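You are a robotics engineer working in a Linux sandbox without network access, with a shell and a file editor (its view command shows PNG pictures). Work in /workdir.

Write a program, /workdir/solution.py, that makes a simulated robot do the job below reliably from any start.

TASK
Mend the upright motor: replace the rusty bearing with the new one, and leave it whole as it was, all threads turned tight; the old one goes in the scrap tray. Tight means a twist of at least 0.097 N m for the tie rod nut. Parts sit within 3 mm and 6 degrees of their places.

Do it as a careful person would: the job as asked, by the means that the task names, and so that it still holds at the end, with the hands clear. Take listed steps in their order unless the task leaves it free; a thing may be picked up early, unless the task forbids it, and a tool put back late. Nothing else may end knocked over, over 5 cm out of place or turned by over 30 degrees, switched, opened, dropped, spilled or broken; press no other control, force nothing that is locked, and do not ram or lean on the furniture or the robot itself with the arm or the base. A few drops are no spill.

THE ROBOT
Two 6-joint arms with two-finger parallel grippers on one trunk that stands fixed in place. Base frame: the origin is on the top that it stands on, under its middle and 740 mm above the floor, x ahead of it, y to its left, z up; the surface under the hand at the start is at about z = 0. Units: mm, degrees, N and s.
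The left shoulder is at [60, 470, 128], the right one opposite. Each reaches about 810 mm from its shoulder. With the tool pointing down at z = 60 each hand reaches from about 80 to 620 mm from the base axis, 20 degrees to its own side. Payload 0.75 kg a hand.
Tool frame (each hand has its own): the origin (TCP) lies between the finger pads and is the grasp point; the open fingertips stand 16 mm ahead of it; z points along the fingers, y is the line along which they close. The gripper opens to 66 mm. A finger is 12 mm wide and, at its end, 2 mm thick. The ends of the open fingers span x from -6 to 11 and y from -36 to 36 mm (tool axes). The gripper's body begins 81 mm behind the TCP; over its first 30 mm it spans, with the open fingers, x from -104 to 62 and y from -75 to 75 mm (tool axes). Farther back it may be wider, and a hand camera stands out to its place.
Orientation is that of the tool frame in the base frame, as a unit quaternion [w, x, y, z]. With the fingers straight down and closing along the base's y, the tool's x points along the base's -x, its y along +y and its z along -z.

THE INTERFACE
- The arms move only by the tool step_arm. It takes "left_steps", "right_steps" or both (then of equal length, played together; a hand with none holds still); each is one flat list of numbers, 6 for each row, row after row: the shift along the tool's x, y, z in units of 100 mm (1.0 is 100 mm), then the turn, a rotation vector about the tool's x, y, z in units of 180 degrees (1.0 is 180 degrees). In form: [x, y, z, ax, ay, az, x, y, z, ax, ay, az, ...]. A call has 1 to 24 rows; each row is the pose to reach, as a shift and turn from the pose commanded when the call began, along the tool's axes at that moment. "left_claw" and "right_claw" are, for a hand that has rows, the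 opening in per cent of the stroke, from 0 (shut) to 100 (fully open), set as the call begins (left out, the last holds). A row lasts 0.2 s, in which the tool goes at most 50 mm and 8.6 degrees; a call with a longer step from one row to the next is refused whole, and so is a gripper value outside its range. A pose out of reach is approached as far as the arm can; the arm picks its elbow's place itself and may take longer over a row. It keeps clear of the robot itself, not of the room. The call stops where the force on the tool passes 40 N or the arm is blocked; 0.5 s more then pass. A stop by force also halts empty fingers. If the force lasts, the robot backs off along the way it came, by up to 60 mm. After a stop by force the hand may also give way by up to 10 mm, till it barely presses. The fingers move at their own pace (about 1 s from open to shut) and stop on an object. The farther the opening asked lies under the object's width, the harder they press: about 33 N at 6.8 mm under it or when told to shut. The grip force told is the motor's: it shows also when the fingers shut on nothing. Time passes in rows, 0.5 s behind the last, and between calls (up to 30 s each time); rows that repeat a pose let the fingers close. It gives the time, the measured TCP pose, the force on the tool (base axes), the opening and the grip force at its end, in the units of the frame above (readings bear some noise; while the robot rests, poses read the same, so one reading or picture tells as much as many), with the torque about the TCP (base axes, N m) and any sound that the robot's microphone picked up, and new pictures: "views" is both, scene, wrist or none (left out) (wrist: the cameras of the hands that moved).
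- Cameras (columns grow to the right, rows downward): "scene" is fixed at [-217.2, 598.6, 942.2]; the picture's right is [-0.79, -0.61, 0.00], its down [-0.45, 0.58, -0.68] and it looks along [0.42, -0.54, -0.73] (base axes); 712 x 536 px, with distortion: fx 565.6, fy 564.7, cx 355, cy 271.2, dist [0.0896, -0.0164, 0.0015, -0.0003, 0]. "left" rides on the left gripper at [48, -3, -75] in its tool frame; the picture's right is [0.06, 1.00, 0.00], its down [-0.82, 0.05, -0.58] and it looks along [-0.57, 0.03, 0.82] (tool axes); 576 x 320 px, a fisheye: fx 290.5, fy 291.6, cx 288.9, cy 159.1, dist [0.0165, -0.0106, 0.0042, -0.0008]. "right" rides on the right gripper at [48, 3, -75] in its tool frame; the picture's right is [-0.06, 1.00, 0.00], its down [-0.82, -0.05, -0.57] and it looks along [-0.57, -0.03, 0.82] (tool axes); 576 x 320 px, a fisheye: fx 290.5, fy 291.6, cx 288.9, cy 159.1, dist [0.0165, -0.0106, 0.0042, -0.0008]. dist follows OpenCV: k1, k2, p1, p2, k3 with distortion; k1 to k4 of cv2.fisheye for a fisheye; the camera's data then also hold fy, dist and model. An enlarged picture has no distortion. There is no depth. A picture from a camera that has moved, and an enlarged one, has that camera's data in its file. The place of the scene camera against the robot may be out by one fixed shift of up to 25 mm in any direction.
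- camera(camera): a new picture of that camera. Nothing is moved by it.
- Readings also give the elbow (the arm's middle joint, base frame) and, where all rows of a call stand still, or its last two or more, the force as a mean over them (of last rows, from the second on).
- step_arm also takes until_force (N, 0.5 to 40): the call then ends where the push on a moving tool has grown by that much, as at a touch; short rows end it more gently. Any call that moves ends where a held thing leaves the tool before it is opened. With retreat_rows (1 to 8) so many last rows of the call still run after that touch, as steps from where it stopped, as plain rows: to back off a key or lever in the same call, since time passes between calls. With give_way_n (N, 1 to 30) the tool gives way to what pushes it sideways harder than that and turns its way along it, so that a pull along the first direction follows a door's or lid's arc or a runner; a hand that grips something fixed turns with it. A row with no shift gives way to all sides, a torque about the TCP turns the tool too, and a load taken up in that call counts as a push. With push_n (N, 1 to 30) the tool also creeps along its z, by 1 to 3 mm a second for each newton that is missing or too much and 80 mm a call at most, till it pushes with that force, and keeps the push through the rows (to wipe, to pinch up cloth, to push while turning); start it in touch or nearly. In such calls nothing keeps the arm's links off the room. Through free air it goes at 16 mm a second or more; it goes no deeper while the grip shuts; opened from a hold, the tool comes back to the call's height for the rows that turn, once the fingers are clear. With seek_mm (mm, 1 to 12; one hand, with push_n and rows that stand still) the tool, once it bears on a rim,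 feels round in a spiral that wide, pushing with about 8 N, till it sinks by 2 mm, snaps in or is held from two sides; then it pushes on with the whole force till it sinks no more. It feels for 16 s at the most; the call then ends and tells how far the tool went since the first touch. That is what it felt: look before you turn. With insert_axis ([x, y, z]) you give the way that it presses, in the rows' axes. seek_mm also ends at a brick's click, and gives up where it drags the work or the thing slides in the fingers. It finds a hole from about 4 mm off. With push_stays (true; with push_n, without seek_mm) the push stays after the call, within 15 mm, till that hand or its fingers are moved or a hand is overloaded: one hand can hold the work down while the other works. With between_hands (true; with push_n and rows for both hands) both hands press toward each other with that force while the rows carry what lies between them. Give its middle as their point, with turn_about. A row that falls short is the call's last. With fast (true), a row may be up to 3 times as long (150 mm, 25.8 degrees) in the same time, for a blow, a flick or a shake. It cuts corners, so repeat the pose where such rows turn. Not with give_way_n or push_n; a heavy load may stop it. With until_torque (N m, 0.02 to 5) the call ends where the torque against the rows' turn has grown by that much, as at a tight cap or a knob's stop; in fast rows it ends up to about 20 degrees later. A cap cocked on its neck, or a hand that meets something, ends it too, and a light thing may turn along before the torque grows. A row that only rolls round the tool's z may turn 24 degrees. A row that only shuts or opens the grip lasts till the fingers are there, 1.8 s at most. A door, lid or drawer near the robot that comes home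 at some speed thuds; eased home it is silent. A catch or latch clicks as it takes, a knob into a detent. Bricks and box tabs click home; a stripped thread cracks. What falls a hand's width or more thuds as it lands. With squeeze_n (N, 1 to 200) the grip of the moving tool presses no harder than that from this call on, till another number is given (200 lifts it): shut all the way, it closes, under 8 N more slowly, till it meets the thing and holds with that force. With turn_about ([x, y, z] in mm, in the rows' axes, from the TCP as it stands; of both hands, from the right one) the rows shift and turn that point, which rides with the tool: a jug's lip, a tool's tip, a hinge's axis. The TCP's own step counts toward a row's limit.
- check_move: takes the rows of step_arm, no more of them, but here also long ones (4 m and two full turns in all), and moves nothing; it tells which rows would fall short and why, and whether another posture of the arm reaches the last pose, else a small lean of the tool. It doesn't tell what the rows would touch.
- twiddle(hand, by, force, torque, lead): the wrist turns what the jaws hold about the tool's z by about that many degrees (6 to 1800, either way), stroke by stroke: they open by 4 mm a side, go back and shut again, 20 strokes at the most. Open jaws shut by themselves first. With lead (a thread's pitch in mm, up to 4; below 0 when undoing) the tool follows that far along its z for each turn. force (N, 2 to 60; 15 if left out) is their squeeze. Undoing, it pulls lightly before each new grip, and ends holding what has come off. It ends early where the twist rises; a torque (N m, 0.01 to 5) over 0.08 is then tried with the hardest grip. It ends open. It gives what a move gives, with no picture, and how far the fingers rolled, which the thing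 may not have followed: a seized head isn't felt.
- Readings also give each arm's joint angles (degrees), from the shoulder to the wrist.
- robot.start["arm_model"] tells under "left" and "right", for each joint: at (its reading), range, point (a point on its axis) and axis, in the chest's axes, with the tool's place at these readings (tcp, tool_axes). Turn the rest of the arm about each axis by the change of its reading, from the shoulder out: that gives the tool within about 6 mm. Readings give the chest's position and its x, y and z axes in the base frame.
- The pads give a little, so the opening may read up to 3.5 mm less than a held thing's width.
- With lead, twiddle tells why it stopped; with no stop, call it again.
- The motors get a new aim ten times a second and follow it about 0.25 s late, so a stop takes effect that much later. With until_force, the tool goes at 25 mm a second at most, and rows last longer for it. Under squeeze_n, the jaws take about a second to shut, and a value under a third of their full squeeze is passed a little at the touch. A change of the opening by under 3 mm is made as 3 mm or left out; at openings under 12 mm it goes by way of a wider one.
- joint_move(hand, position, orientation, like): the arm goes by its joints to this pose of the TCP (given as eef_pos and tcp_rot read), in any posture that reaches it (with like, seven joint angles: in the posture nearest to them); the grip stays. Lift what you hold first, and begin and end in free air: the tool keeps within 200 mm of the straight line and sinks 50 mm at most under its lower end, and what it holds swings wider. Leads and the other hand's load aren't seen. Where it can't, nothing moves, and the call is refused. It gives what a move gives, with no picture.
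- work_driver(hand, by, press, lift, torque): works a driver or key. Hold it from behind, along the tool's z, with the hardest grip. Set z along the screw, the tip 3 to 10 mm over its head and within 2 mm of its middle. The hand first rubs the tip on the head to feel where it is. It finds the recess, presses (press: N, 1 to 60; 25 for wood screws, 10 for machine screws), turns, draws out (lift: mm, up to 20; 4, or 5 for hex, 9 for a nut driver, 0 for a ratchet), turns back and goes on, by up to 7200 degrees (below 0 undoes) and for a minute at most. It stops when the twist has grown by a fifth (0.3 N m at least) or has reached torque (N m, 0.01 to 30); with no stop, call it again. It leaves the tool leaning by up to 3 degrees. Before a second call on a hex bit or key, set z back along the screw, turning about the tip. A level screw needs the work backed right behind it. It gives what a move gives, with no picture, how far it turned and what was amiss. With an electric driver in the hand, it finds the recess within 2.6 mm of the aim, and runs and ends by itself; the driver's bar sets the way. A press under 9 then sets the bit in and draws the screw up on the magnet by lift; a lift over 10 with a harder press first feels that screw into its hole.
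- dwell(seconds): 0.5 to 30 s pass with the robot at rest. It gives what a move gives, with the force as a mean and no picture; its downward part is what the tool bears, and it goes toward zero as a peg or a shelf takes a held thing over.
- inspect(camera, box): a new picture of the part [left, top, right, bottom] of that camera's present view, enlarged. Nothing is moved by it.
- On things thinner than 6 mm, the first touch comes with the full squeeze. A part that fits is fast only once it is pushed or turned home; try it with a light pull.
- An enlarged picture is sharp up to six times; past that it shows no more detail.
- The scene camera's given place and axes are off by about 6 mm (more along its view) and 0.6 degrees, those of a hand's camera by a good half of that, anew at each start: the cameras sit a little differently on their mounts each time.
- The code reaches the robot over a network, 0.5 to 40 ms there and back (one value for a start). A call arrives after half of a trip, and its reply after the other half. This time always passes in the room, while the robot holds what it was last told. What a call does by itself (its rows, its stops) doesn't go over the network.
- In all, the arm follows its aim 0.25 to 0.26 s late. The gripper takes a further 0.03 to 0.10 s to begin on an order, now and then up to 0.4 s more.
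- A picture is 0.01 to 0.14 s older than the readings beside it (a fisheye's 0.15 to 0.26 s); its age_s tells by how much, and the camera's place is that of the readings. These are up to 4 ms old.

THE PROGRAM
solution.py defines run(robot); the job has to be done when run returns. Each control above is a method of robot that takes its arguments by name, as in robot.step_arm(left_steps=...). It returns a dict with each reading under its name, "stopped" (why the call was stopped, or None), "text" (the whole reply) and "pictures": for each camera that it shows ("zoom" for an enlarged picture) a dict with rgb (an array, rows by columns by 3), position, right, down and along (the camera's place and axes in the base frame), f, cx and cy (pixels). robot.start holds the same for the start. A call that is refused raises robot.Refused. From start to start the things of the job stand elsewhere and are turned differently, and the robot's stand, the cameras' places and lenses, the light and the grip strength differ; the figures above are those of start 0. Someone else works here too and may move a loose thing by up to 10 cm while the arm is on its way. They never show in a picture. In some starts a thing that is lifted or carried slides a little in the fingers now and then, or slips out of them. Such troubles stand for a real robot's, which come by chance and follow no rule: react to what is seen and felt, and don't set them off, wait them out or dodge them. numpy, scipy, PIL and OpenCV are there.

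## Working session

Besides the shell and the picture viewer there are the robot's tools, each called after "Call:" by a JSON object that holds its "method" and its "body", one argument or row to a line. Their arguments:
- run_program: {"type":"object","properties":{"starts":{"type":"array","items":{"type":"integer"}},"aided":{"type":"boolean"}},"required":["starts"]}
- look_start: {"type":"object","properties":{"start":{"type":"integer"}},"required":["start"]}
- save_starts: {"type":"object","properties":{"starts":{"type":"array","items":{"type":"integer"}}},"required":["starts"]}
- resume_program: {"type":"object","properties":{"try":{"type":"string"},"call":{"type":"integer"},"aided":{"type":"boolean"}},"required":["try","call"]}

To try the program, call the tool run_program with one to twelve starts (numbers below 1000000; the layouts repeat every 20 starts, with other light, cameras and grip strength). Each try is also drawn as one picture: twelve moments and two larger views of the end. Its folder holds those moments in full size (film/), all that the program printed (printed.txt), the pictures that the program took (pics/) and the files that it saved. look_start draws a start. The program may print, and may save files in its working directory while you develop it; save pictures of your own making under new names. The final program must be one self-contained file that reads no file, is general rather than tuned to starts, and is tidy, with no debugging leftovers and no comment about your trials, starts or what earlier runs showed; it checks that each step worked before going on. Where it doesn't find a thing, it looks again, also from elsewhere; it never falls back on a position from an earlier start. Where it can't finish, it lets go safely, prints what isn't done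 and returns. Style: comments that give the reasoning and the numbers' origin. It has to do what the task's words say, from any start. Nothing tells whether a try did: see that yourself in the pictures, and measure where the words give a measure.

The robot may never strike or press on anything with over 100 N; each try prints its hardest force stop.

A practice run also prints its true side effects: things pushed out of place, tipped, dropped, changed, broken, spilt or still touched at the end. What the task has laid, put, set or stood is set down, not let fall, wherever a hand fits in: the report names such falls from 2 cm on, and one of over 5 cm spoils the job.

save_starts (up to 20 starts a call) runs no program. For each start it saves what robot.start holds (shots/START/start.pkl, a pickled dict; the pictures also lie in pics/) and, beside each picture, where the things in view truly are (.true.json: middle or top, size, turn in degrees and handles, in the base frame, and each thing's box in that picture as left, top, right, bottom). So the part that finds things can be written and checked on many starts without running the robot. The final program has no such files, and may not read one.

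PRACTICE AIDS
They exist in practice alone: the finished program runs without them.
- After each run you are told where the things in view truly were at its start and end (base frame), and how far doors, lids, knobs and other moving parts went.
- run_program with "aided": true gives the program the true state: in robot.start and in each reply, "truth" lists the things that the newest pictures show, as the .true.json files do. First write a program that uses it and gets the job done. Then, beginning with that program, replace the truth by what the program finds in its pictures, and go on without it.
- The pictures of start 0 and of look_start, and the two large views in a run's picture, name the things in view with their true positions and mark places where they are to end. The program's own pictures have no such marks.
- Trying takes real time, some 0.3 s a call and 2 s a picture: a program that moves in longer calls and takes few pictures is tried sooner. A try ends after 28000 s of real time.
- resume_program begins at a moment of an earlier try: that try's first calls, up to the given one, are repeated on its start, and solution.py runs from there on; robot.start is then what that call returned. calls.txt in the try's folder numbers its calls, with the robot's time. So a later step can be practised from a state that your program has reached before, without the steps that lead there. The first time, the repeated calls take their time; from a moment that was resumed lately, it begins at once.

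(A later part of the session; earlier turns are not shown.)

```bash
cd /workdir; cat src/30_vision.py
```

```text
# ---------------------------------------------------------------- vision

class View:
    """A picture with its camera's pose and lens."""

    def __init__(self, picture, scale=1.0):
        self.rgb = cv2.resize(picture["rgb"], None, fx=scale, fy=scale,
                              interpolation=cv2.INTER_AREA)
        axes = np.array([picture["right"], picture["down"], picture["along"]]).T
        self.camera = Pose(picture["position"], Rotation.from_matrix(axes).as_matrix())
        self.f = scale * np.array([picture["f"], picture.get("fy", picture["f"])])
        self.middle = scale * (np.array([picture["cx"], picture["cy"]]) + 0.5) - 0.5
        self.model, self.dist = picture.get("model"), picture.get("dist")
        self.image = cv2.GaussianBlur(self.rgb.astype(np.float32), (0, 0), 0.7)
        self.size = np.array(self.rgb.shape[1::-1])
        self.free = np.ones(self.rgb.shape[:2], np.uint8)  # 0 where the hand covers the picture
        self._edge_maps = None

    def pixels(self, P):
        """Pixels of points given in the camera's frame."""
        xy = P[..., :2] / np.maximum(P[..., 2:], 1.0)
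        r2, k = (xy ** 2).sum(-1, keepdims=True) + 1e-12, self.dist
        if self.model == "fisheye":
            t = np.arctan(np.sqrt(r2))
            xy = xy / np.sqrt(r2) * t * np.polyval([*k[::-1], 1], t * t)
        elif self.model == "radial":
            xy = (xy * np.polyval([k[4], k[1], k[0], 1], r2) + r2 * [k[3], k[2]]
                  + 2 * xy * (xy * [k[3], k[2]]).sum(-1, keepdims=True))
        return xy * self.f + self.middle

    def project(self, P):
        return self.pixels(self.camera.local(P))

    def shows(self, uv):
        """Whether these pixels lie in the picture and are not covered by the hand."""
        i = np.clip(uv.round().astype(int), 0, self.size - 1)
        return ((uv > 3) & (uv < self.size - 4)).all(-1) & (self.free[i[..., 1], i[..., 0]] > 0)

    def cover(self, P, margin=3):
        """Marks the convex outline of these points (camera frame) as covered."""
        outline = cv2.convexHull(self.pixels(P).round().astype(np.int32))
        cv2.fillConvexPoly(self.free, outline, 0)
        cv2.polylines(self.free, [outline], True, 0, 2 * margin + 1)

    def colours(self, uv):
        uv = uv.astype(np.float32)
        return cv2.remap(self.image, uv[..., 0], uv[..., 1], cv2.INTER_LINEAR,
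                         borderMode=cv2.BORDER_REPLICATE)

    def plan(self, z, xs, ys):
        """The level z as if seen from straight above, on a grid; and where the picture shows it."""
        uv = self.project(np.stack(np.broadcast_arrays(xs[None], ys[:, None], z), -1))
        shown = self.shows(uv)
        uv = uv.astype(np.float32)
        step = np.median(norm(np.diff(uv, axis=1))[shown[:, 1:]]) if shown[:, 1:].any() else 1.0
        image = cv2.GaussianBlur(self.image, (0, 0), 0.4 * step)  # or a coarse grid would alias
        image = cv2.remap(image, uv[..., 0], uv[..., 1], cv2.INTER_LINEAR)
        return image, cv2.erode(shown.astype(np.uint8), np.ones((3, 3))) > 0

    def rings(self, z, radii, xs, ys):
        """How well (0 to 1) edges at height z form rings of these radii round each grid point.

        Slopes are squared as complex numbers, so that bright on dark counts like dark on bright.
        """
        image, shown = self.plan(z, xs, ys)
        gx, gy = (cv2.Sobel(image, cv2.CV_32F, *k, scale=0.125) for k in ((1, 0), (0, 1)))
        slopes = ((gx + 1j * gy) ** 2).sum(2)
        slopes *= shown / (np.abs(slopes) + 8.0 ** 2)
        radii = np.array(radii) / (xs[1] - xs[0])
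        span = np.arange(-int(radii.max()) - 2, int(radii.max()) + 3)
        spokes = span[None] + 1j * span[:, None]
        ring = np.exp(-(np.abs(spokes)[..., None] - radii) ** 2).sum(2)
        kernel = ring / ring.sum() * np.exp(2j * np.angle(spokes))
        return sum(cv2.filter2D(part(slopes).astype(np.float32), -1, part(kernel),
                                borderType=cv2.BORDER_CONSTANT) for part in (np.real, np.imag))

    def edges_across(self, uv, along, reach):
        """Steps in colour on short lines across the expected edges: offsets and strengths."""
        across = np.c_[-along[:, 1], along[:, 0]]
        steps = np.arange(-reach - 2, reach + 2.1, 0.5)
        line = uv[:, None] + steps[None, :, None] * across[:, None]
        a, b, c = (self.colours(line + d * along[:, None]) for d in (-1.5, 0, 1.5))
        mean = (a + b + c) / 3
        slope = norm(mean[:, 2:] - mean[:, :-2])
        left, g, right = slope[:, :-2], slope[:, 1:-1], slope[:, 2:]
        # A true edge peaks, stands above the grain and runs the expected way.
        peak = (g > left) & (g >= right) & (g > 3) & (g > norm(a - c)[:, 2:-2] / 2)
        offset = steps[2:-2] + 0.25 * (left - right) / np.minimum(left - 2 * g + right, -1e-6)
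        return across, np.where(peak, offset, 0), np.where(peak, g / (g + 12), 0)

    def edge_maps(self):
        """Edge strength in 12 directions, less its local mean so that clutter gains nothing."""
        if self._edge_maps is None:
            gx, gy = (cv2.Sobel(self.image, cv2.CV_32F, *k, scale=0.25) for k in ((1, 0), (0, 1)))
            total = np.sqrt((gx ** 2 + gy ** 2).sum(2)) + 1e-3
            self._edge_maps = []
            for c, s, _ in radial(np.arange(12) * 15.0).astype(np.float32):
                g = norm(gx * c + gy * s)
                e = g / (g + 20) * (g / total) ** 8
                self._edge_maps.append(cv2.GaussianBlur(e, (0, 0), 1.3)
                                       - cv2.GaussianBlur(e, (0, 0), 6))
        return np.array(self._edge_maps)


class Match:
    """Fits a shape's edges to a picture, by moving the shape from a guessed pose.

    `spread` holds the doubt in the guess: mm along x, y, z, then degrees about them at `pivot`.
    """

    def __init__(self, view, shape, pose, pivot, spread):
        self.view, self.shape, self.pose = view, shape, pose
        self.pivot, self.spread = np.array(pivot, float), np.maximum(spread, 1e-4)
        self.moved = np.zeros(6)
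        self.score = self.support = 0.0

    def linearise(self):
        """Pixels and directions of the visible edge points, and how they shift with the pose."""
        view = self.view
        P, T = self.shape.seen_from(self.pose.local(view.camera.p))
        P, T = self.pose.at(P), T @ self.pose.R.T
        keep = view.shows(view.project(P))
        P, T = P[keep], T[keep]
        uv = view.project(P)
        pushes = [X, Y, UP] + [np.cross(np.radians(e), P - self.pivot) for e in (X, Y, UP)]
        J = np.stack([view.project(P + 0.01 * d) - uv for d in pushes], -1) * 100
        return P, uv, unit(view.project(P + 0.1 * T) - uv), J

    def move(self, x):
        self.pose = self.pose.nudged(x, self.pivot)
        self.pivot = self.pivot + x[:3]
        self.moved += x

    def search(self, reach=60):
        """Coarse search: patches of the shape are scored for every shift, then poses are drawn."""
        P, uv, along, J = self.linearise()
        if len(P) < 24:
            return self
        maps = np.pad(self.view.edge_maps(), ((0, 0), (reach, reach), (reach, reach)))
        bins = np.round(np.degrees(np.arctan2(along[:, 0], -along[:, 1])) / 15).astype(int) % 12
        count, size = min(24, len(P) // 6), 2 * reach + 1
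        cv2.setRNGSeed(0)
        patch = cv2.kmeans(P.astype(np.float32), count, None, (3, 10, 0.1), 1,
                           cv2.KMEANS_PP_CENTERS)[1].ravel()
        scores = np.zeros((count, size, size), np.float32)
        for (x, y), b, k in zip(uv.round().astype(int), bins, patch):
            scores[k] += maps[b, y:y + size, x:x + size]
        J = np.array([J[patch == k].mean(0) for k in range(count)])
        stiffness = np.einsum("kij,kil->jl", J, J) / count
        rng = np.random.default_rng(0)
        draws = rng.normal(size=(40000, 6)) * self.spread
        for slack, keep, step in ((7, 400, 0.5), (5, 200, 0.3), (3, 100, 0.16), (1, 1, 0)):
            grown = np.array([cv2.dilate(s, np.ones((slack, slack))) for s in scores])
            at = np.clip(np.tensordot(draws, J, (1, 2)).round().astype(int) + reach, 0, size - 1)
            total = grown[np.arange(count), at[..., 1], at[..., 0]].sum(1)
            best = draws[np.argsort(-total)[:keep]]
            if step:  # the next draws wander mostly where the picture changes least
                doubt = stiffness / (0.4 * slack) ** 2 + np.diag((self.spread * step) ** -2.0)
                noise = rng.normal(size=(20000, 6)) @ np.linalg.cholesky(np.linalg.inv(doubt)).T
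                draws = np.vstack([best, np.repeat(best, 20000 // keep, 0) + noise])
        self.move(best[0])
        return self

    def refine(self, widths=(4, 3, 2, 1.5, 1, 0.8)):
        """Robust least squares on the nearest edges, trusting ever nearer ones (px)."""
        for width in widths:
            P, uv, along, J = self.linearise()
            if len(P) < 12:
                self.score = self.support = 0.0
                break
            across, offsets, strengths = self.view.edges_across(uv, along, 2 * width + 1.5)
            J, x, prior = (J * across[:, :, None]).sum(1), np.zeros(6), self.spread ** -2.0
            for _ in range(4):
                weights = strengths * np.exp(-0.5 * ((offsets - (J @ x)[:, None]) / width) ** 2)
                r, w = offsets[np.arange(len(P)), weights.argmax(1)], weights.max(1)
                x = np.linalg.solve(J.T @ (J * w[:, None]) + np.diag(prior),
                                    J.T @ (w * r) - prior * self.moved)
            self.move(x)
            self.score, self.support = w.mean(), w.sum()
        return self


class Eye:
    """A camera that gives its whole picture, or a close-up of a place."""

    def __init__(self, robot, name):
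        self.robot, self.name = robot, name
        self.lens = View(robot.start["pictures"][name])
        self.camera = self.lens.camera

    def look(self, point=None, radius=np.inf):
        lens, local = self.lens, self.camera.local(UP if point is None else point)
        half = max(lens.f[0] * radius / norm(local), lens.size[0] / 12)  # sharp up to six times
        if 2 * half > lens.size[1]:
            picture = self.robot.camera(camera=self.name)["pictures"][self.name]
        else:
            middle = np.clip(lens.pixels(local), half, lens.size - half)
            box = [int(v) for v in (*(middle - half), *(middle + half))]
            picture = self.robot.inspect(camera=self.name, box=box)["pictures"]["zoom"]
        # Past 8 px a millimetre, edges only get softer and the shapes' small errors larger.
        view = View(picture, min(1.0, 8 * norm(local) / picture["f"]))
        view.camera = self.camera
        return view
```

```bash
cd /workdir; cat src/40_arm.py
```

```text
# ---------------------------------------------------------------- the arms

class Arm(Eye):
    """One arm: its kinematics, the errors of its readings, and moves that allow for friction."""

    JOINTS = [0, 1, 3, 4, 5, 6]  # the third of the seven readings is a fixed dummy
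    # A joint sticks until its aim is this far off (degrees; measured by slow sweeps).
    STICK = np.array([0.3, 0.55, 0.5, 0.13, 0.13, 0.3])
    SWING = (-64.0, 76.7)  # check_move: beyond these the first joint would meet the robot's body
    WRIST = -200.0 * UP  # where the three wrist axes meet, in the tool's frame
    REACH = 605.0  # from the shoulder to there
    # The controller ignores aims that change by under half a degree; a small roll and back
    # before them makes it take them.
    WAKE = np.array([0, 0, 0, 0, 0, 3.0])

    def __init__(self, robot, name):
        super().__init__(robot, name)
        start = robot.start
        model = start["arm_model"][name]
        chest = Pose(start["chest position"], np.array(start["chest axes"]).T)
        self.zero = np.array(model["at"])[self.JOINTS]
        self.limits = np.array(model["range"])[self.JOINTS] + np.outer([0, 3, 8, 3, 3, 3], [1, -1])
        self.limits[0] = np.array(self.SWING) + (0.4, -0.4)
        self.points = chest.at(np.array(model["point"])[self.JOINTS])
        self.axes = unit(np.array(model["axis"])[self.JOINTS] @ chest.R.T)
        tool_axes = Rotation.from_matrix(np.array(model["tool_axes"]).T).as_matrix()
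        self.home = chest @ Pose(model["tcp"], tool_axes)
        self.shoulder = self.points[1]
        self.sense = -self.axes[0, 2]  # +1 where the last joint counts anticlockwise from above
        self.errors = np.zeros(9)  # offsets of the six joints, and of the arm's foot
        self.sightings = []  # joint angles, and the tool's true pose at them
        self.trim = np.zeros(6)  # what the nearest sighting adds to the model
        self.mount = Pose()  # the camera in the tool's frame
        self.clicked = False
        self.read(start)
        self.mount = self.reading.inverse() @ self.lens.camera
        self.sag = np.zeros(6)  # learnt on the way, on top of the usual droop
        self.aim = self.aim_for(self.q)  # the joint angles last commanded
        self.in_step = False  # whether those are known exactly
        self.load, self.held = None, None  # the part in the hand, and its pose in the tool's frame
        self.calibrated = False

    # -- kinematics

    def chain(self, q):
        """Tool pose at these joint angles, with each joint's axis and a point on it."""
        link, axes, points = Pose(), [], []
        for axis, point, Q in zip(self.axes, self.points,
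                                  turn(self.axes * (q - self.zero)[:, None])):
            axes.append(link.R @ axis)
            points.append(link.at(point))
            link = link @ Pose(point - Q @ point, Q)
        return link @ self.home, np.array(axes), np.array(points)

    def forward(self, q, point=(0, 0, 0)):
        """Tool pose, and how a point of it moves and turns per degree of each joint."""
        tool, axes, points = self.chain(q)
        return tool, np.vstack([np.radians(np.cross(axes, tool.at(point) - points)).T, axes.T])

    def inverse(self, pose, q):
        """Joint angles near q for a pose, or None if there are none."""
        q = np.array(q, float)
        for _ in range(25):
            tool, J = self.forward(q)
            gap = tool.gap(pose)
            if np.abs(gap).max() < 2e-3:
                return q
            step = np.linalg.solve(J.T @ J + 1e-3 * np.eye(6), J.T @ gap)
            q += step * min(1, 25 / np.abs(step).max())
        return None

    def modelled(self, q, errors):
        return self.forward(q + errors[:6])[0].moved(errors[6:])

    def tool_at(self, q):
        """Where the tool truly is at these readings, as far as is known."""
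        tool = self.modelled(q, self.errors)
        return tool.nudged(self.trim, tool.p)

    @property
    def tool(self):
        return self.tool_at(self.q)

    def joints_for(self, pose, near=None):
        """Readings at which the tool truly has this pose, or None if it can't get there."""
        pose = pose.nudged(-self.trim, pose.p).moved(-self.errors[6:])
        wrist = pose.at(self.WRIST) - self.shoulder
        swing = -self.sense * heading(wrist)
        if norm(wrist) > self.REACH or swing - self.errors[0] > self.SWING[1]:
            return None
        # Without a posture to stay near: elbow up, wrist bent down, rolled as the pose needs.
        roll = wrap(swing + self.sense * heading(-pose.R[:, 0]))
        q = self.inverse(pose, [swing, 10, 75, 0, 90, roll] if near is None else near)
        if q is None:
            return None
        q -= self.errors[:6]
        if near is None:
            q[5] = wrap(q[5])
        return q if ((q > self.limits[:, 0]) & (q < self.limits[:, 1])).all() else None

    # -- what the hand camera teaches about the readings

    def refit(self, foot=4.0):
        """Fits the errors to the sightings. The wrist's are some degrees, the others about one."""
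        doubt = np.array([1, 0.7, 0.7, 2.5, 2.5, 3, foot, foot, 1.5])

        def misfit(errors):
            gaps = [self.modelled(q, errors).gap(seen) * [1, 1, 1, 3, 3, 3]
                    for q, seen in self.sightings]
            return np.r_[np.ravel(gaps) / 0.6, errors / doubt]

        self.errors = least_squares(misfit, self.errors, loss="soft_l1", max_nfev=12).x

    @staticmethod
    def apart(a, b):
        return norm((a - b) * [1, 1, 1, 0.5, 0.5, 0.05])

    def recall(self, q):
        """Takes the trim from the sighting nearest to q; it fades over some 20 degrees."""
        if self.sightings:
            there, seen = min(self.sightings, key=lambda s: self.apart(s[0], q))
            fade = np.exp(-(self.apart(there, q) / 20) ** 2)
            self.trim = self.modelled(there, self.errors).gap(seen) * fade

    def sighted(self, tool):
        """Takes in the tool's true pose as seen just now; it replaces older ones from here."""
        self.sightings = [s for s in self.sightings if self.apart(s[0], self.q) > 2.5]
        self.sightings.append((self.q, tool))
        self.refit()
        self.recall(self.q)
        self.camera = tool @ self.mount

    def anchor(self):
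        """Returns how far what was sighted stands from where it was thought, and allows for it."""
        self.refit(foot=60.0)
        shift = -flat(self.errors[6:])
        self.sightings = [(q, seen.moved(shift)) for q, seen in self.sightings]
        self.errors[6:8] = 0
        self.recall(self.q)
        self.camera = self.tool @ self.mount
        return shift

    # -- readings and raw moves

    def read(self, reply):
        side = self.name
        w, x, y, z = reply[side + "_tcp_rot"]
        self.reading = Pose(reply[side + "_eef_pos"], Rotation.from_quat([x, y, z, w]).as_matrix())
        # Angles and pose are both rounded (0.1 degree, 0.1 mm); together they tell more.
        q = np.array(reply[side + "_joint angles"])[self.JOINTS]
        tool, J = self.forward(q)
        self.q = q + np.linalg.solve(J.T @ J + np.eye(6), J.T @ tool.gap(self.reading))
        self.camera = self.tool @ self.mount
        self.width = reply[side + "_width"]
        self.push = reply[side + "_wrist_force"][2]  # it includes some 4 N of friction
        self.twist = np.array(reply[side + "_ft_torque"]) @ self.reading.R[:, 2]
        self.clicked = self.clicked or "click" in reply.get("text", "")
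        self.rested = False
        return reply

    def rest(self):
        """Waits till the arm is still: a picture is a quarter second older than its readings."""
        self.read(self.robot.dwell(seconds=0.5))
        self.rested = True

    def play(self, aims, claw=None, **options):
        """Sends joint aims as rows; `claw` is an opening in mm. Returns why it stopped, if so."""
        aims = np.array(aims)
        aims[:, 0] = aims[:, 0].clip(*self.SWING)
        if claw is not None:
            options[self.name + "_claw"] = float(np.clip(claw / 0.66, 0, 100))
        for chunk in np.array_split(aims, -(-len(aims) // 24)):
            start = self.forward(self.aim)[0].inverse()
            steps = [start @ self.forward(q)[0] for q in chunk]
            options[self.name + "_steps"] = [float(v) for step in steps
                                             for v in (*step.p / 100, *angles(step.R) / 180)]
            try:
                stopped = self.read(self.robot.step_arm(**options))["stopped"]
            except self.robot.Refused as refusal:
                raise Trouble(f"a move was refused: {refusal}") from refusal
            self.aim = chunk[-1]
            # After a stop, or rows that fell short, the command is about where the arm is.
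            if stopped or np.abs(self.aim - self.q).max() > 6:
                self.aim, self.in_step = self.aim_for(self.q), False
                return stopped or "short of its aim"
        return None

    def get_in_step(self):
        """Rows count from the last command, which can't be read; a joint move sets it outright."""
        aim = self.aim_for(self.q)
        pose = self.forward(aim)[0]
        x, y, z, w = Rotation.from_matrix(pose.R).as_quat().tolist()
        try:
            self.read(self.robot.joint_move(hand=self.name, position=pose.p.tolist(),
                                            orientation=[w, x, y, z],
                                            like=np.insert(aim, 2, 0).tolist()))
        except self.robot.Refused:
            return
        self.aim, self.sag, self.in_step = aim, np.zeros(6), True

    def aim_for(self, q):
        """Shoulder and elbow droop (measured); the shoulder the more, the farther it reaches."""
        out = norm((self.chain(q)[2][4] - self.shoulder)[:2])
        return q - self.sag - [0, 0.003 * (out - 80), 0.5, 0, 0, 0]

    def ramp(self, start, end, mm=35.0):
        """Aims that lead evenly from one set of angles to another, within a row's limits."""
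        rates = np.array([self.forward(q)[1] @ (end - start) for q in np.linspace(start, end, 3)])
        n = int(max(norm(rates[:, :3]).max() / mm, norm(rates[:, 3:]).max() / 7.5)) + 1
        return list(np.linspace(start, end, n + 1)[1:])

    def drive(self, path, mm=35.0, **options):
        """Takes the joints along a path, aiming each past its end by as much as it sticks."""
        end, before = path[-1], ([self.q] + list(path))[-2]
        way = np.clip((end - before) / 0.1, -1, 1)
        aims = [self.aim]
        for via in [*path[:-1], end + way * self.STICK]:
            aims += self.ramp(aims[-1], self.aim_for(via), mm)
        if len(aims) == 2:
            aims.insert(1, aims[1] - np.sign(end[5]) * self.WAKE)
        return self.play(aims[1:], **options)

    def learn_sag(self, q):
        """In free air, how far the joints have missed q tells how they sag."""
        self.sag += 0.5 * np.clip(self.q - q, -1, 1)

    def line(self, goal, **options):
        """Moves the tool on a straight line through free air."""
        start, path = self.tool, [self.q]
        gap = start.gap(goal)
        n = int(max(norm(gap[:3]) / 30, norm(gap[3:]) / 20)) + 1
        for k in np.arange(1, n + 1) / n:
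            path.append(self.joints_for(start.nudged(k * gap, start.p), path[-1]))
            if path[-1] is None:
                raise Trouble(f"the {self.name} arm can't reach {goal.p.round()}")
        stopped = self.drive(path[1:], **options)
        if not stopped:
            self.learn_sag(path[-1])
        return stopped

    def shifted(self, by):
        aim = self.inverse(self.forward(self.aim)[0].moved(by), self.aim)
        if aim is None:
            raise Trouble(f"the {self.name} arm is at the end of its reach")
        return aim

    def shift(self, by, mm=3.0, **options):
        """Shifts the aim, so that the fine setting and each joint's lead over friction stay."""
        steps = np.linspace(0, 1, int(norm(by) / mm) + 2)[1:]
        return self.play([self.shifted(k * by) for k in steps], **options)

    def roll(self, by):
        """Turns the last joint alone (anticlockwise), which leaves the tool's axis where it is."""
        steps = np.linspace(0, by * self.sense, int(abs(by) / 20) + 2)[1:]
        return self.play(self.aim + np.outer(steps, np.eye(6)[5]))

    def claw(self, opening):
        self.play([self.aim], claw=opening)

    def relax(self):
        """Aims each joint at where it is, so that nothing springs when the fingers let go."""
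        self.play([self.aim_for(self.q)] * 2)

    def wrist_step(self, point, gap):
        """A turn of the three wrist joints that closes most of a gap in x, y and yaw at a point."""
        J = self.forward(self.q + self.errors[:6], point)[1][[0, 1, 5], 3:]
        step = np.linalg.solve(J.T @ J + 0.02 * np.eye(3), J.T @ gap[[0, 1, 5]])
        return np.r_[0, 0, 0, 0.6 * step]

    def settle(self, goal, point=TIP * UP, mm=0.5, height=1.2):
        """Brings a point of the tool to where the goal pose has it, in spite of friction.

        The big joints land a millimetre or two off, anew each time. So they only set the height;
        the wrist, which sticks least, is tried again and again until the point is in place.
        """
        lever = Pose(point)
        for _ in range(20):
            gap = (self.tool @ lever).gap(goal @ lever)
            if abs(gap[2]) > height or norm(gap[:2]) > 6 or norm(gap[3:5]) > 2:
                self.line(goal)
            elif norm(gap[:2]) > mm or abs(gap[5]) > 2 * mm:
                aim = self.aim + self.wrist_step(point, gap)
                self.play([aim - np.sign(aim[5]) * self.WAKE, aim])
            else:
                return True
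        return False

    def lower(self, goal, point, mm, force):
        """Goes down step by step, with a point kept over its goal, till it is there or bears."""
        lever = Pose(point)
        for _ in range(25):
            gap = (self.tool @ lever).gap(goal @ lever)
            if gap[2] > -0.5 or self.push > force:
                return
            aim = self.shifted(np.clip(gap[2], -mm, -2) * UP) + self.wrist_step(point, gap)
            if self.play([aim - np.sign(aim[5]) * self.WAKE / 3, aim]):
                return

    # -- the hand camera

    def look(self, point=None, radius=np.inf):
        """A picture from the hand, placed where the hand truly is, with the fingers masked."""
        if not self.rested:
            self.rest()
        view = super().look(point, radius)
        finger = np.array([(-1.6, 0, TIP), (8.5, 0, TIP), (8.5, 1.6, TIP), (-23, 6, -45),
                           (20, 29, -45), (20, 75, -30), (-23, 75, -45)]) + self.width / 2 * Y
        for side in (-1, 1):
            view.cover(self.mount.local(finger * [1, side, 1]))
        return view

    def calibrate(self):
        """Finds how the camera sits on the hand, from the outline of the open fingertips."""
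        view = self.look(self.tool.p, 40)
        view.camera, view.free[:] = self.mount, 1
        match = Match(view, finger_shape(self.width), Pose(), self.mount.p, [3.5] * 3 + [0.35] * 3)
        if match.search(70).refine().score > 0.5:
            self.mount = match.pose.inverse() @ self.mount
            self.calibrated, self.rested = True, False
```

```bash
cd /workdir; cat src/50_bench.py
```

```text
# ---------------------------------------------------------------- the things on the bench

class Solid:
    """Room that something takes: an upright prism, a rectangle grown by a radius."""

    def __init__(self, top, radius=0.0, half=(0, 0), at=(0, 0)):
        self.top, self.radius, self.half, self.at = top, radius, half, at

    def distance(self, P):
        side = norm((np.abs(P[..., :2] - self.at) - self.half).clip(0)) - self.radius
        end = np.maximum(P[..., 2] - self.top, -P[..., 2])
        return np.hypot(side.clip(0), end.clip(0)) + np.maximum(side, end).clip(None, 0)


class Thing:
    """Something that the cameras have to find. Its pose is None until they have."""

    rings = {}  # height: radii of the circles by which a first search knows it
    period = 360  # it looks the same after a turn by so much; 0 if it is round
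    good = 0.34  # a match scores 0.4 to 0.65 on the thing, and under 0.3 elsewhere
    doubt = (2, 2, 2, 1, 1)  # in the place that a first search gives: mm, then degrees of tilt

    def __init__(self, name):
        self.name, self.pose = name, None
        self.near = None  # where it was last, while it is missing

    def likeness(self, view, level, xs, ys):
        return np.mean([view.rings(level + z, radii, xs, ys) for z, radii in self.rings.items()], 0)

    def distance(self, P):
        P = self.pose.local(P)
        return np.min([solid.distance(P) for solid in self.solids], 0)

    def candidates(self, view, low, high, level=0.0):
        """Places within a rectangle where the picture looks like this thing, best first."""
        step = self.radius ** 0.5 / 3.3  # 0.8 mm for a nut, 3 mm for the motor
        xs, ys = (np.arange(low[i], high[i], step) for i in (0, 1))
        score = self.likeness(view, level, xs, ys).astype(np.float32)
        size = int(self.radius / step) * 2 + 1
        i, j = np.nonzero((score > 0.15) & (score == cv2.dilate(score, np.ones((size, size)))))
        return [np.array([xs[j[k]], ys[i[k]], level]) for k in np.argsort(-score[i, j])]

    def match(self, view, place, doubt, yaw=None):
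        """The best fit to a close-up, from a rough place and each yaw that it might have."""
        yaws = np.arange(0, min(self.period, 180) or 1, self.yaw_step) if yaw is None else [yaw]
        spread = [*doubt, self.yaw_step / 2.5 if self.period else 0]
        middle = place + self.height / 2 * UP
        fits = [Match(view, self.shape, upright(place, yaw), middle, spread).search().refine()
                for yaw in yaws]
        return max(fits, key=lambda fit: fit.score)

    def is_it(self, fit):
        return fit.score > self.good

    def bounds(self, place):
        """The middle and radius of a close-up of it."""
        return place + self.height / 2 * UP, 1.25 * self.radius + 7

    def lose(self, near):
        self.pose, self.near = None, near

    def place_at(self, pose):
        """Takes a seen pose; of the turns that look alike, the one nearest to the last counts."""
        last = self.pose.yaw if self.pose else 0.0
        self.pose = upright(flat(pose.p, max(pose.p[2], 0)),
                            last + wrap(pose.yaw - last, self.period or 1e-6))


class Motor(Thing):
    rings = {48: [84], 135: [55], 152: [22.5]}
    radius, height, yaw_step = 120.0, 153.0, 15
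    doubt = (7.5, 7.5, 10, 3, 3)  # no camera has been set right yet when it is searched for
    solids = [Solid(15, half=(84, 84)), Solid(55, 84), Solid(122, 63), Solid(129, 56),
              Solid(114, half=(26, 28), at=(-66, 0)), Solid(125, 10, (0, 68)), Solid(SHAFT_TOP, 8),
              *(Solid(ROD_TOP, 4, at=(0, y)) for y in RODS)]
    housing = housing_shape()
    shape = Shape(housing, shield_shape(SHIELD_SEAT))


class Tray(Thing):
    radius, height, period, yaw_step = 86.0, TRAY_RIM, 180, 20
    doubt = (16, 16, 2, 1, 1)  # the red patch is off its middle where a part of it is hidden
    solids = [Solid(TRAY_FLOOR, half=TRAY_HALF)] + [
        Solid(TRAY_RIM, 3, (TRAY_HALF - 3) * along, (TRAY_HALF - 3) * along[::-1] * side)
        for along in np.eye(2) for side in (-1, 1)]
    shape = tray_shape()

    def likeness(self, view, level, xs, ys):
        """It is the only large red thing."""
        image, shown = view.plan(level + TRAY_RIM / 2, xs, ys)
        red = shown & (image[..., 0] > 1.6 * image[..., 1:].max(2) + 10)
        return cv2.GaussianBlur(red.astype(np.float32), (0, 0), 35 / (xs[1] - xs[0]))


class Part(Thing):
    """A thing that is taken in the hand. `seat` is its place in the motor's frame."""

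    tips = 3.0  # the fingertips come down to this far above its foot
    pad = 3.0  # its axis lies here along the tool's x: 3 is the middle of the fingertips
    sides = {0: 0.0}  # the ways round to grip it, where that makes a difference, with their costs

    def __init__(self, name, seat):
        super().__init__(name)
        self.seat = Pose(seat)

    @property
    def alike(self):
        """Turns about its axis that make no difference to the hand or to the motor."""
        return np.arange(0, 360, self.period or 15)

    def grip(self, lean, side=0):
        """Its pose in the tool's frame, for a tool that leans about the line it closes along."""
        a = np.radians(lean)  # the lower corner of the 10 mm wide fingertip keeps its height
        touch = (self.tips + 4 * np.cos(a) + 5 * abs(np.sin(a))) * UP
        return Pose((self.pad, 0, TIP - 4)) @ Pose(touch, downward(side, lean)).inverse()

    def grips(self):
        """Grips with their costs. Leaning forward gives the camera too flat a view."""
        return [((lean / (18 if lean > 0 else 25)) ** 2 + price, self.grip(lean, side))
                for lean in range(-44, 45, 4) for side, price in self.sides.items()]

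    def outline(self):
        """Points round it, in its own frame."""
        e = radial(np.arange(0, 360, 30.0))
        return np.vstack([flat(s.at, z) + (s.radius + np.abs(e[:, :2]) @ s.half)[:, None] * e
                          for s in self.solids for z in (0, s.top)])


class Nut(Part):
    rings = {11: [4.6, 6.5]}
    radius, height, period, yaw_step = 7.5, 11.0, 60, 20
    solids, shape = [Solid(11, 7.5)], nut_shape()
    width, opening = 13.0, 26.0
    pad = 0.0  # on the wrist's axis, so that a roll turns it in place
    entry, rest = ROD_TOP, THREAD_START  # its foot's height where it meets the motor, and stops


class Bearing(Part):
    rings = {11: [8, 10.4, 14.8, 17]}
    radius, height, period, yaw_step = 17.5, 11.0, 0, 1
    solids, shape = [Solid(11, 17.5)], bearing_shape()
    width, opening = 35.0, 52.0
    entry, rest = SHAFT_TOP, BEARING_SEAT

    def __init__(self, name, rusty):
        super().__init__(name, BEARING_SEAT * UP)
        self.rusty = rusty

    def is_it(self, fit):
        """Rust shows 1.3 to 1.6 times as much red as green, steel about as much of each."""
        face = np.multiply.outer((9.4, 12.6, 16), radial(np.arange(0, 360, 15))) + self.height * UP
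        red, green, _ = np.median(fit.view.colours(fit.view.project(fit.pose.at(face))), (0, 1))
        return super().is_it(fit) and (red > 1.2 * green) == self.rusty


class Shield(Part):
    rings = {10: [55], 27: [22.5]}
    radius, height, period, yaw_step = 78.0, 28.0, 180, 15
    doubt = (5, 5, 2, 1, 1)
    solids, shape = [Solid(13, 56), Solid(28, 23.5), Solid(11, 10, (0, 68))], shield_shape()
    width, opening = 47.0, 66.0
    tips = 16.5  # by the hub, above the ribs
    alike = np.zeros(1)  # it goes back the way round that it was
    sides = {side: abs(wrap(side, 180)) / 90 for side in range(0, 360, 30)}  # best, both lugs show
    entry, rest = ROD_TOP, SHIELD_SEAT


BACK = Pose(-45 * UP)  # drawn back by so much from a grip, the camera sees the whole part


def hand_points(opening):
    """Points on the hand in the tool's frame, and the room that each of them should have."""
    points = []
    for z in (16, 9, 2, -6, -16, -30, -45):  # the fingers are wedges
        x0, x1, y0, y1 = (np.interp(-z, (-16, 16, 45), edge) for edge in
                          ((-2, -13, -23), (9, 15, 20), (0, 3, 6), (2, 16, 45)))
        points += [(x, side * (opening / 2 + y), z) for x in np.linspace(x0, x1, 3)
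                   for y in (y0, y1) for side in (-1, 1)]
    points += [(x, y, z) for x in (-28, 0, 26) for y in range(-75, 76, 15) for z in (-58, -115)]
    points += [(x, y, z) for y in (-25, 0, 25) for x, z in  # a bracket
               ((-48, -82), (-70, -82), (-92, -82), (-114, -104), (-114, -127), (-114, -150))]
    points += [(x, y, z) for x in (44, 62) for y in (-11, 11) for z in (-60, -100)]  # the camera
    points = np.array(points, float)
    return points, np.interp(-points[:, 2], (-TIP, 58), (1.5, 18))


class Bench:
    """All that stands on the bench, and the search for tool poses and ways that keep clear."""

    LOW, HIGH = (-50, -520), (520, 520)  # the part of its top that the arms can reach
    # The robot's own fixed parts: the mast's foot, clamp and leaning pole, and the arms' feet.
    FIXED = [(Pose(), Solid(40, 51)), (Pose(), Solid(80, 38)),
             (Pose((0, 0, 50), turn(-19 * Y)), Solid(600, 24)),
             *((Pose((60, y, 0)), solid) for y in (-470, 470)
               for solid in (Solid(25, 112), Solid(180, 72)))]

    def __init__(self):
        self.motor, self.tray = Motor("motor"), Tray("scrap tray")
        self.nuts = [Nut(f"{name} nut", (0, y, NUT_SEAT))
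                     for name, y in zip(("first", "second"), RODS)]
        self.shield = Shield("end shield", SHIELD_SEAT * UP)
        self.old, self.new = Bearing("rusty bearing", True), Bearing("new bearing", False)
        self.things = [self.motor, self.tray, *self.nuts, self.shield, self.old, self.new]
        self.clutter = []  # points of the top where something unknown was seen
        self.spots = {}  # the places on it that are kept for parts

    def seat(self, part, z=None):
        """A part's pose on the motor: in its seat, or with its foot at z above that."""
        seat = self.motor.pose @ part.seat
        return seat if z is None else Pose(flat(seat.p, z), seat.R)

    def mounted(self, part):
        if part.pose is None or not isinstance(part, Part):
            return False
        off = part.pose.p - self.seat(part).p
        return norm(off[:2]) < 6 and abs(off[2]) < 30

    def distance(self, P, but=None):
        """From each point to the nearest thing; the bench's top doesn't count."""
        return np.min([solid.distance(pose.local(P)) for pose, solid in self.FIXED]
                      + [thing.distance(P) for thing in self.things
                         if thing.pose and thing is not but], 0)

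    def hides(self, point, eye, but):
        """Whether a known thing lies at a point, or between it and the eye."""
        return self.distance(point + np.outer(np.arange(0, 300, 3.0), unit(eye - point)), but).min() < 1

    def motor_shape(self):
        """The motor as it stands now."""
        if self.mounted(self.shield):
            return self.motor.shape
        bearings = [bearing_shape(b.pose.p[2]) for b in (self.old, self.new) if self.mounted(b)]
        return Shape(self.motor.housing, inside_shape(), *bearings)

    def clearance(self, arm, q, opening, but=None, more=0.0):
        """Least ratio of the room there is to the room wanted, over the hand and the forearm."""
        tool, (points, wanted) = arm.tool_at(q), hand_points(opening)
        if more and arm.load:
            load = arm.held.at(arm.load.outline())
            points, wanted = np.vstack([points, load]), np.r_[wanted, np.zeros(len(load))]
        wrist, elbow = tool.at(arm.WRIST), arm.chain(q)[2][2]
        links = np.vstack([np.linspace(tool.at(-130 * UP), wrist, 3), np.linspace(wrist, elbow, 8)])
        P = np.vstack([tool.at(points), links])
        room = np.minimum(self.distance(P, but), P[:, 2]) - np.r_[0 * wanted, [40] * len(links)]
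        return (room / (np.r_[wanted, [20] * len(links)] + more)).min()

    def stance(self, arm, held, poses, opening, but=None):
        """Of these poses for a held frame, the easiest to take: its cost and the tool's pose."""
        best = np.inf, None
        for pose in poses:
            tool = pose @ held.inverse()
            q = arm.joints_for(tool)
            if q is None or q[0] > arm.limits[0, 1] - 0.7:  # corrections need some room too
                continue
            # Away from a stretched elbow, a sharp wrist and the joints' ends; and leaning towards
            # the robot rather than towards the back of the bench, where the leaflet stands.
            cost = ((beyond(45, q[2]) / 15) ** 2 + (beyond(q[4], 100) / 12) ** 2
                    + (beyond(q[0], 73) / 4) ** 2 + (q[5] / 300) ** 2
                    + (beyond(abs(q[5]), 150) / 15) ** 2 + (q[3] / 80) ** 2
                    + (beyond(tool.at(arm.WRIST)[0], 260) / 80) ** 2)
            if cost < best[0] and arm.joints_for(tool @ BACK, q) is not None:
                ratio = self.clearance(arm, q, opening, but)
                cost += 6 * beyond(1, ratio) if ratio > 0.35 else np.inf
                best = min(best, (cost, tool), key=lambda option: option[0])
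        return best

    def plan(self, arms, grips, stops, opening, but=None):
        """The arm and grip that serve all stops best. Each stop is a list of poses to choose from.

        Returns their cost and, if there is a way, the arm, the grip and the tool's poses.
        """
        best, least = None, np.inf
        for price, held in sorted(grips, key=lambda grip: grip[0]):
            for k, arm in enumerate(arms):
                cost, tools = price + 0.3 * k, []  # the first arm is preferred
                for poses in stops:
                    if cost < least:
                        extra, tool = self.stance(arm, held, poses, opening, but)
                        cost, tools = cost + extra, tools + [tool]
                if cost < least:
                    best, least = (arm, held, tools), cost
        return least, best

    def route(self, arm, end, opening):
        """Joint angles that lead up, across and down to `end`, no higher than the way needs."""
        def rise(q, z):
            path, tool = [q], arm.tool_at(q)
            while tool.p[2] < z - 1:
                tool = tool.moved(min(40, z - tool.p[2]) * UP)
                inward = unit(flat(arm.shoulder - tool.p))
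                for pull in (0, 15, 40, 80):  # a stretched arm has to draw in as it rises
                    q = arm.joints_for(tool.moved(pull * inward), path[-1])
                    if q is not None and q[2] > min(25, path[-1][2]) - 5:
                        path, tool = path + [q], tool.moved(pull * inward)
                        break
                else:
                    break
            return path

        best, lowest = (0.3, None), max(arm.tool.p[2], arm.tool_at(end).p[2])
        for z in np.arange(lowest, max(lowest, 330) + 1, 25):
            up, down = rise(arm.q, z), rise(end, z)[::-1]
            across = arm.ramp(up[-1], down[0], 20)[:-1]
            ratio = min([self.clearance(arm, q, opening, more=12) for q in across]
                        + [self.clearance(arm, q, opening) for q in up[1:] + down])
            if ratio > best[0] + 0.05:
                # The corners are given twice: the arm lags, and would cut them.
                best = ratio, up[1:] + up[1:][-1:] + down[:-1][:1] + down
            if ratio >= 1:
                break
        return best[1]
```

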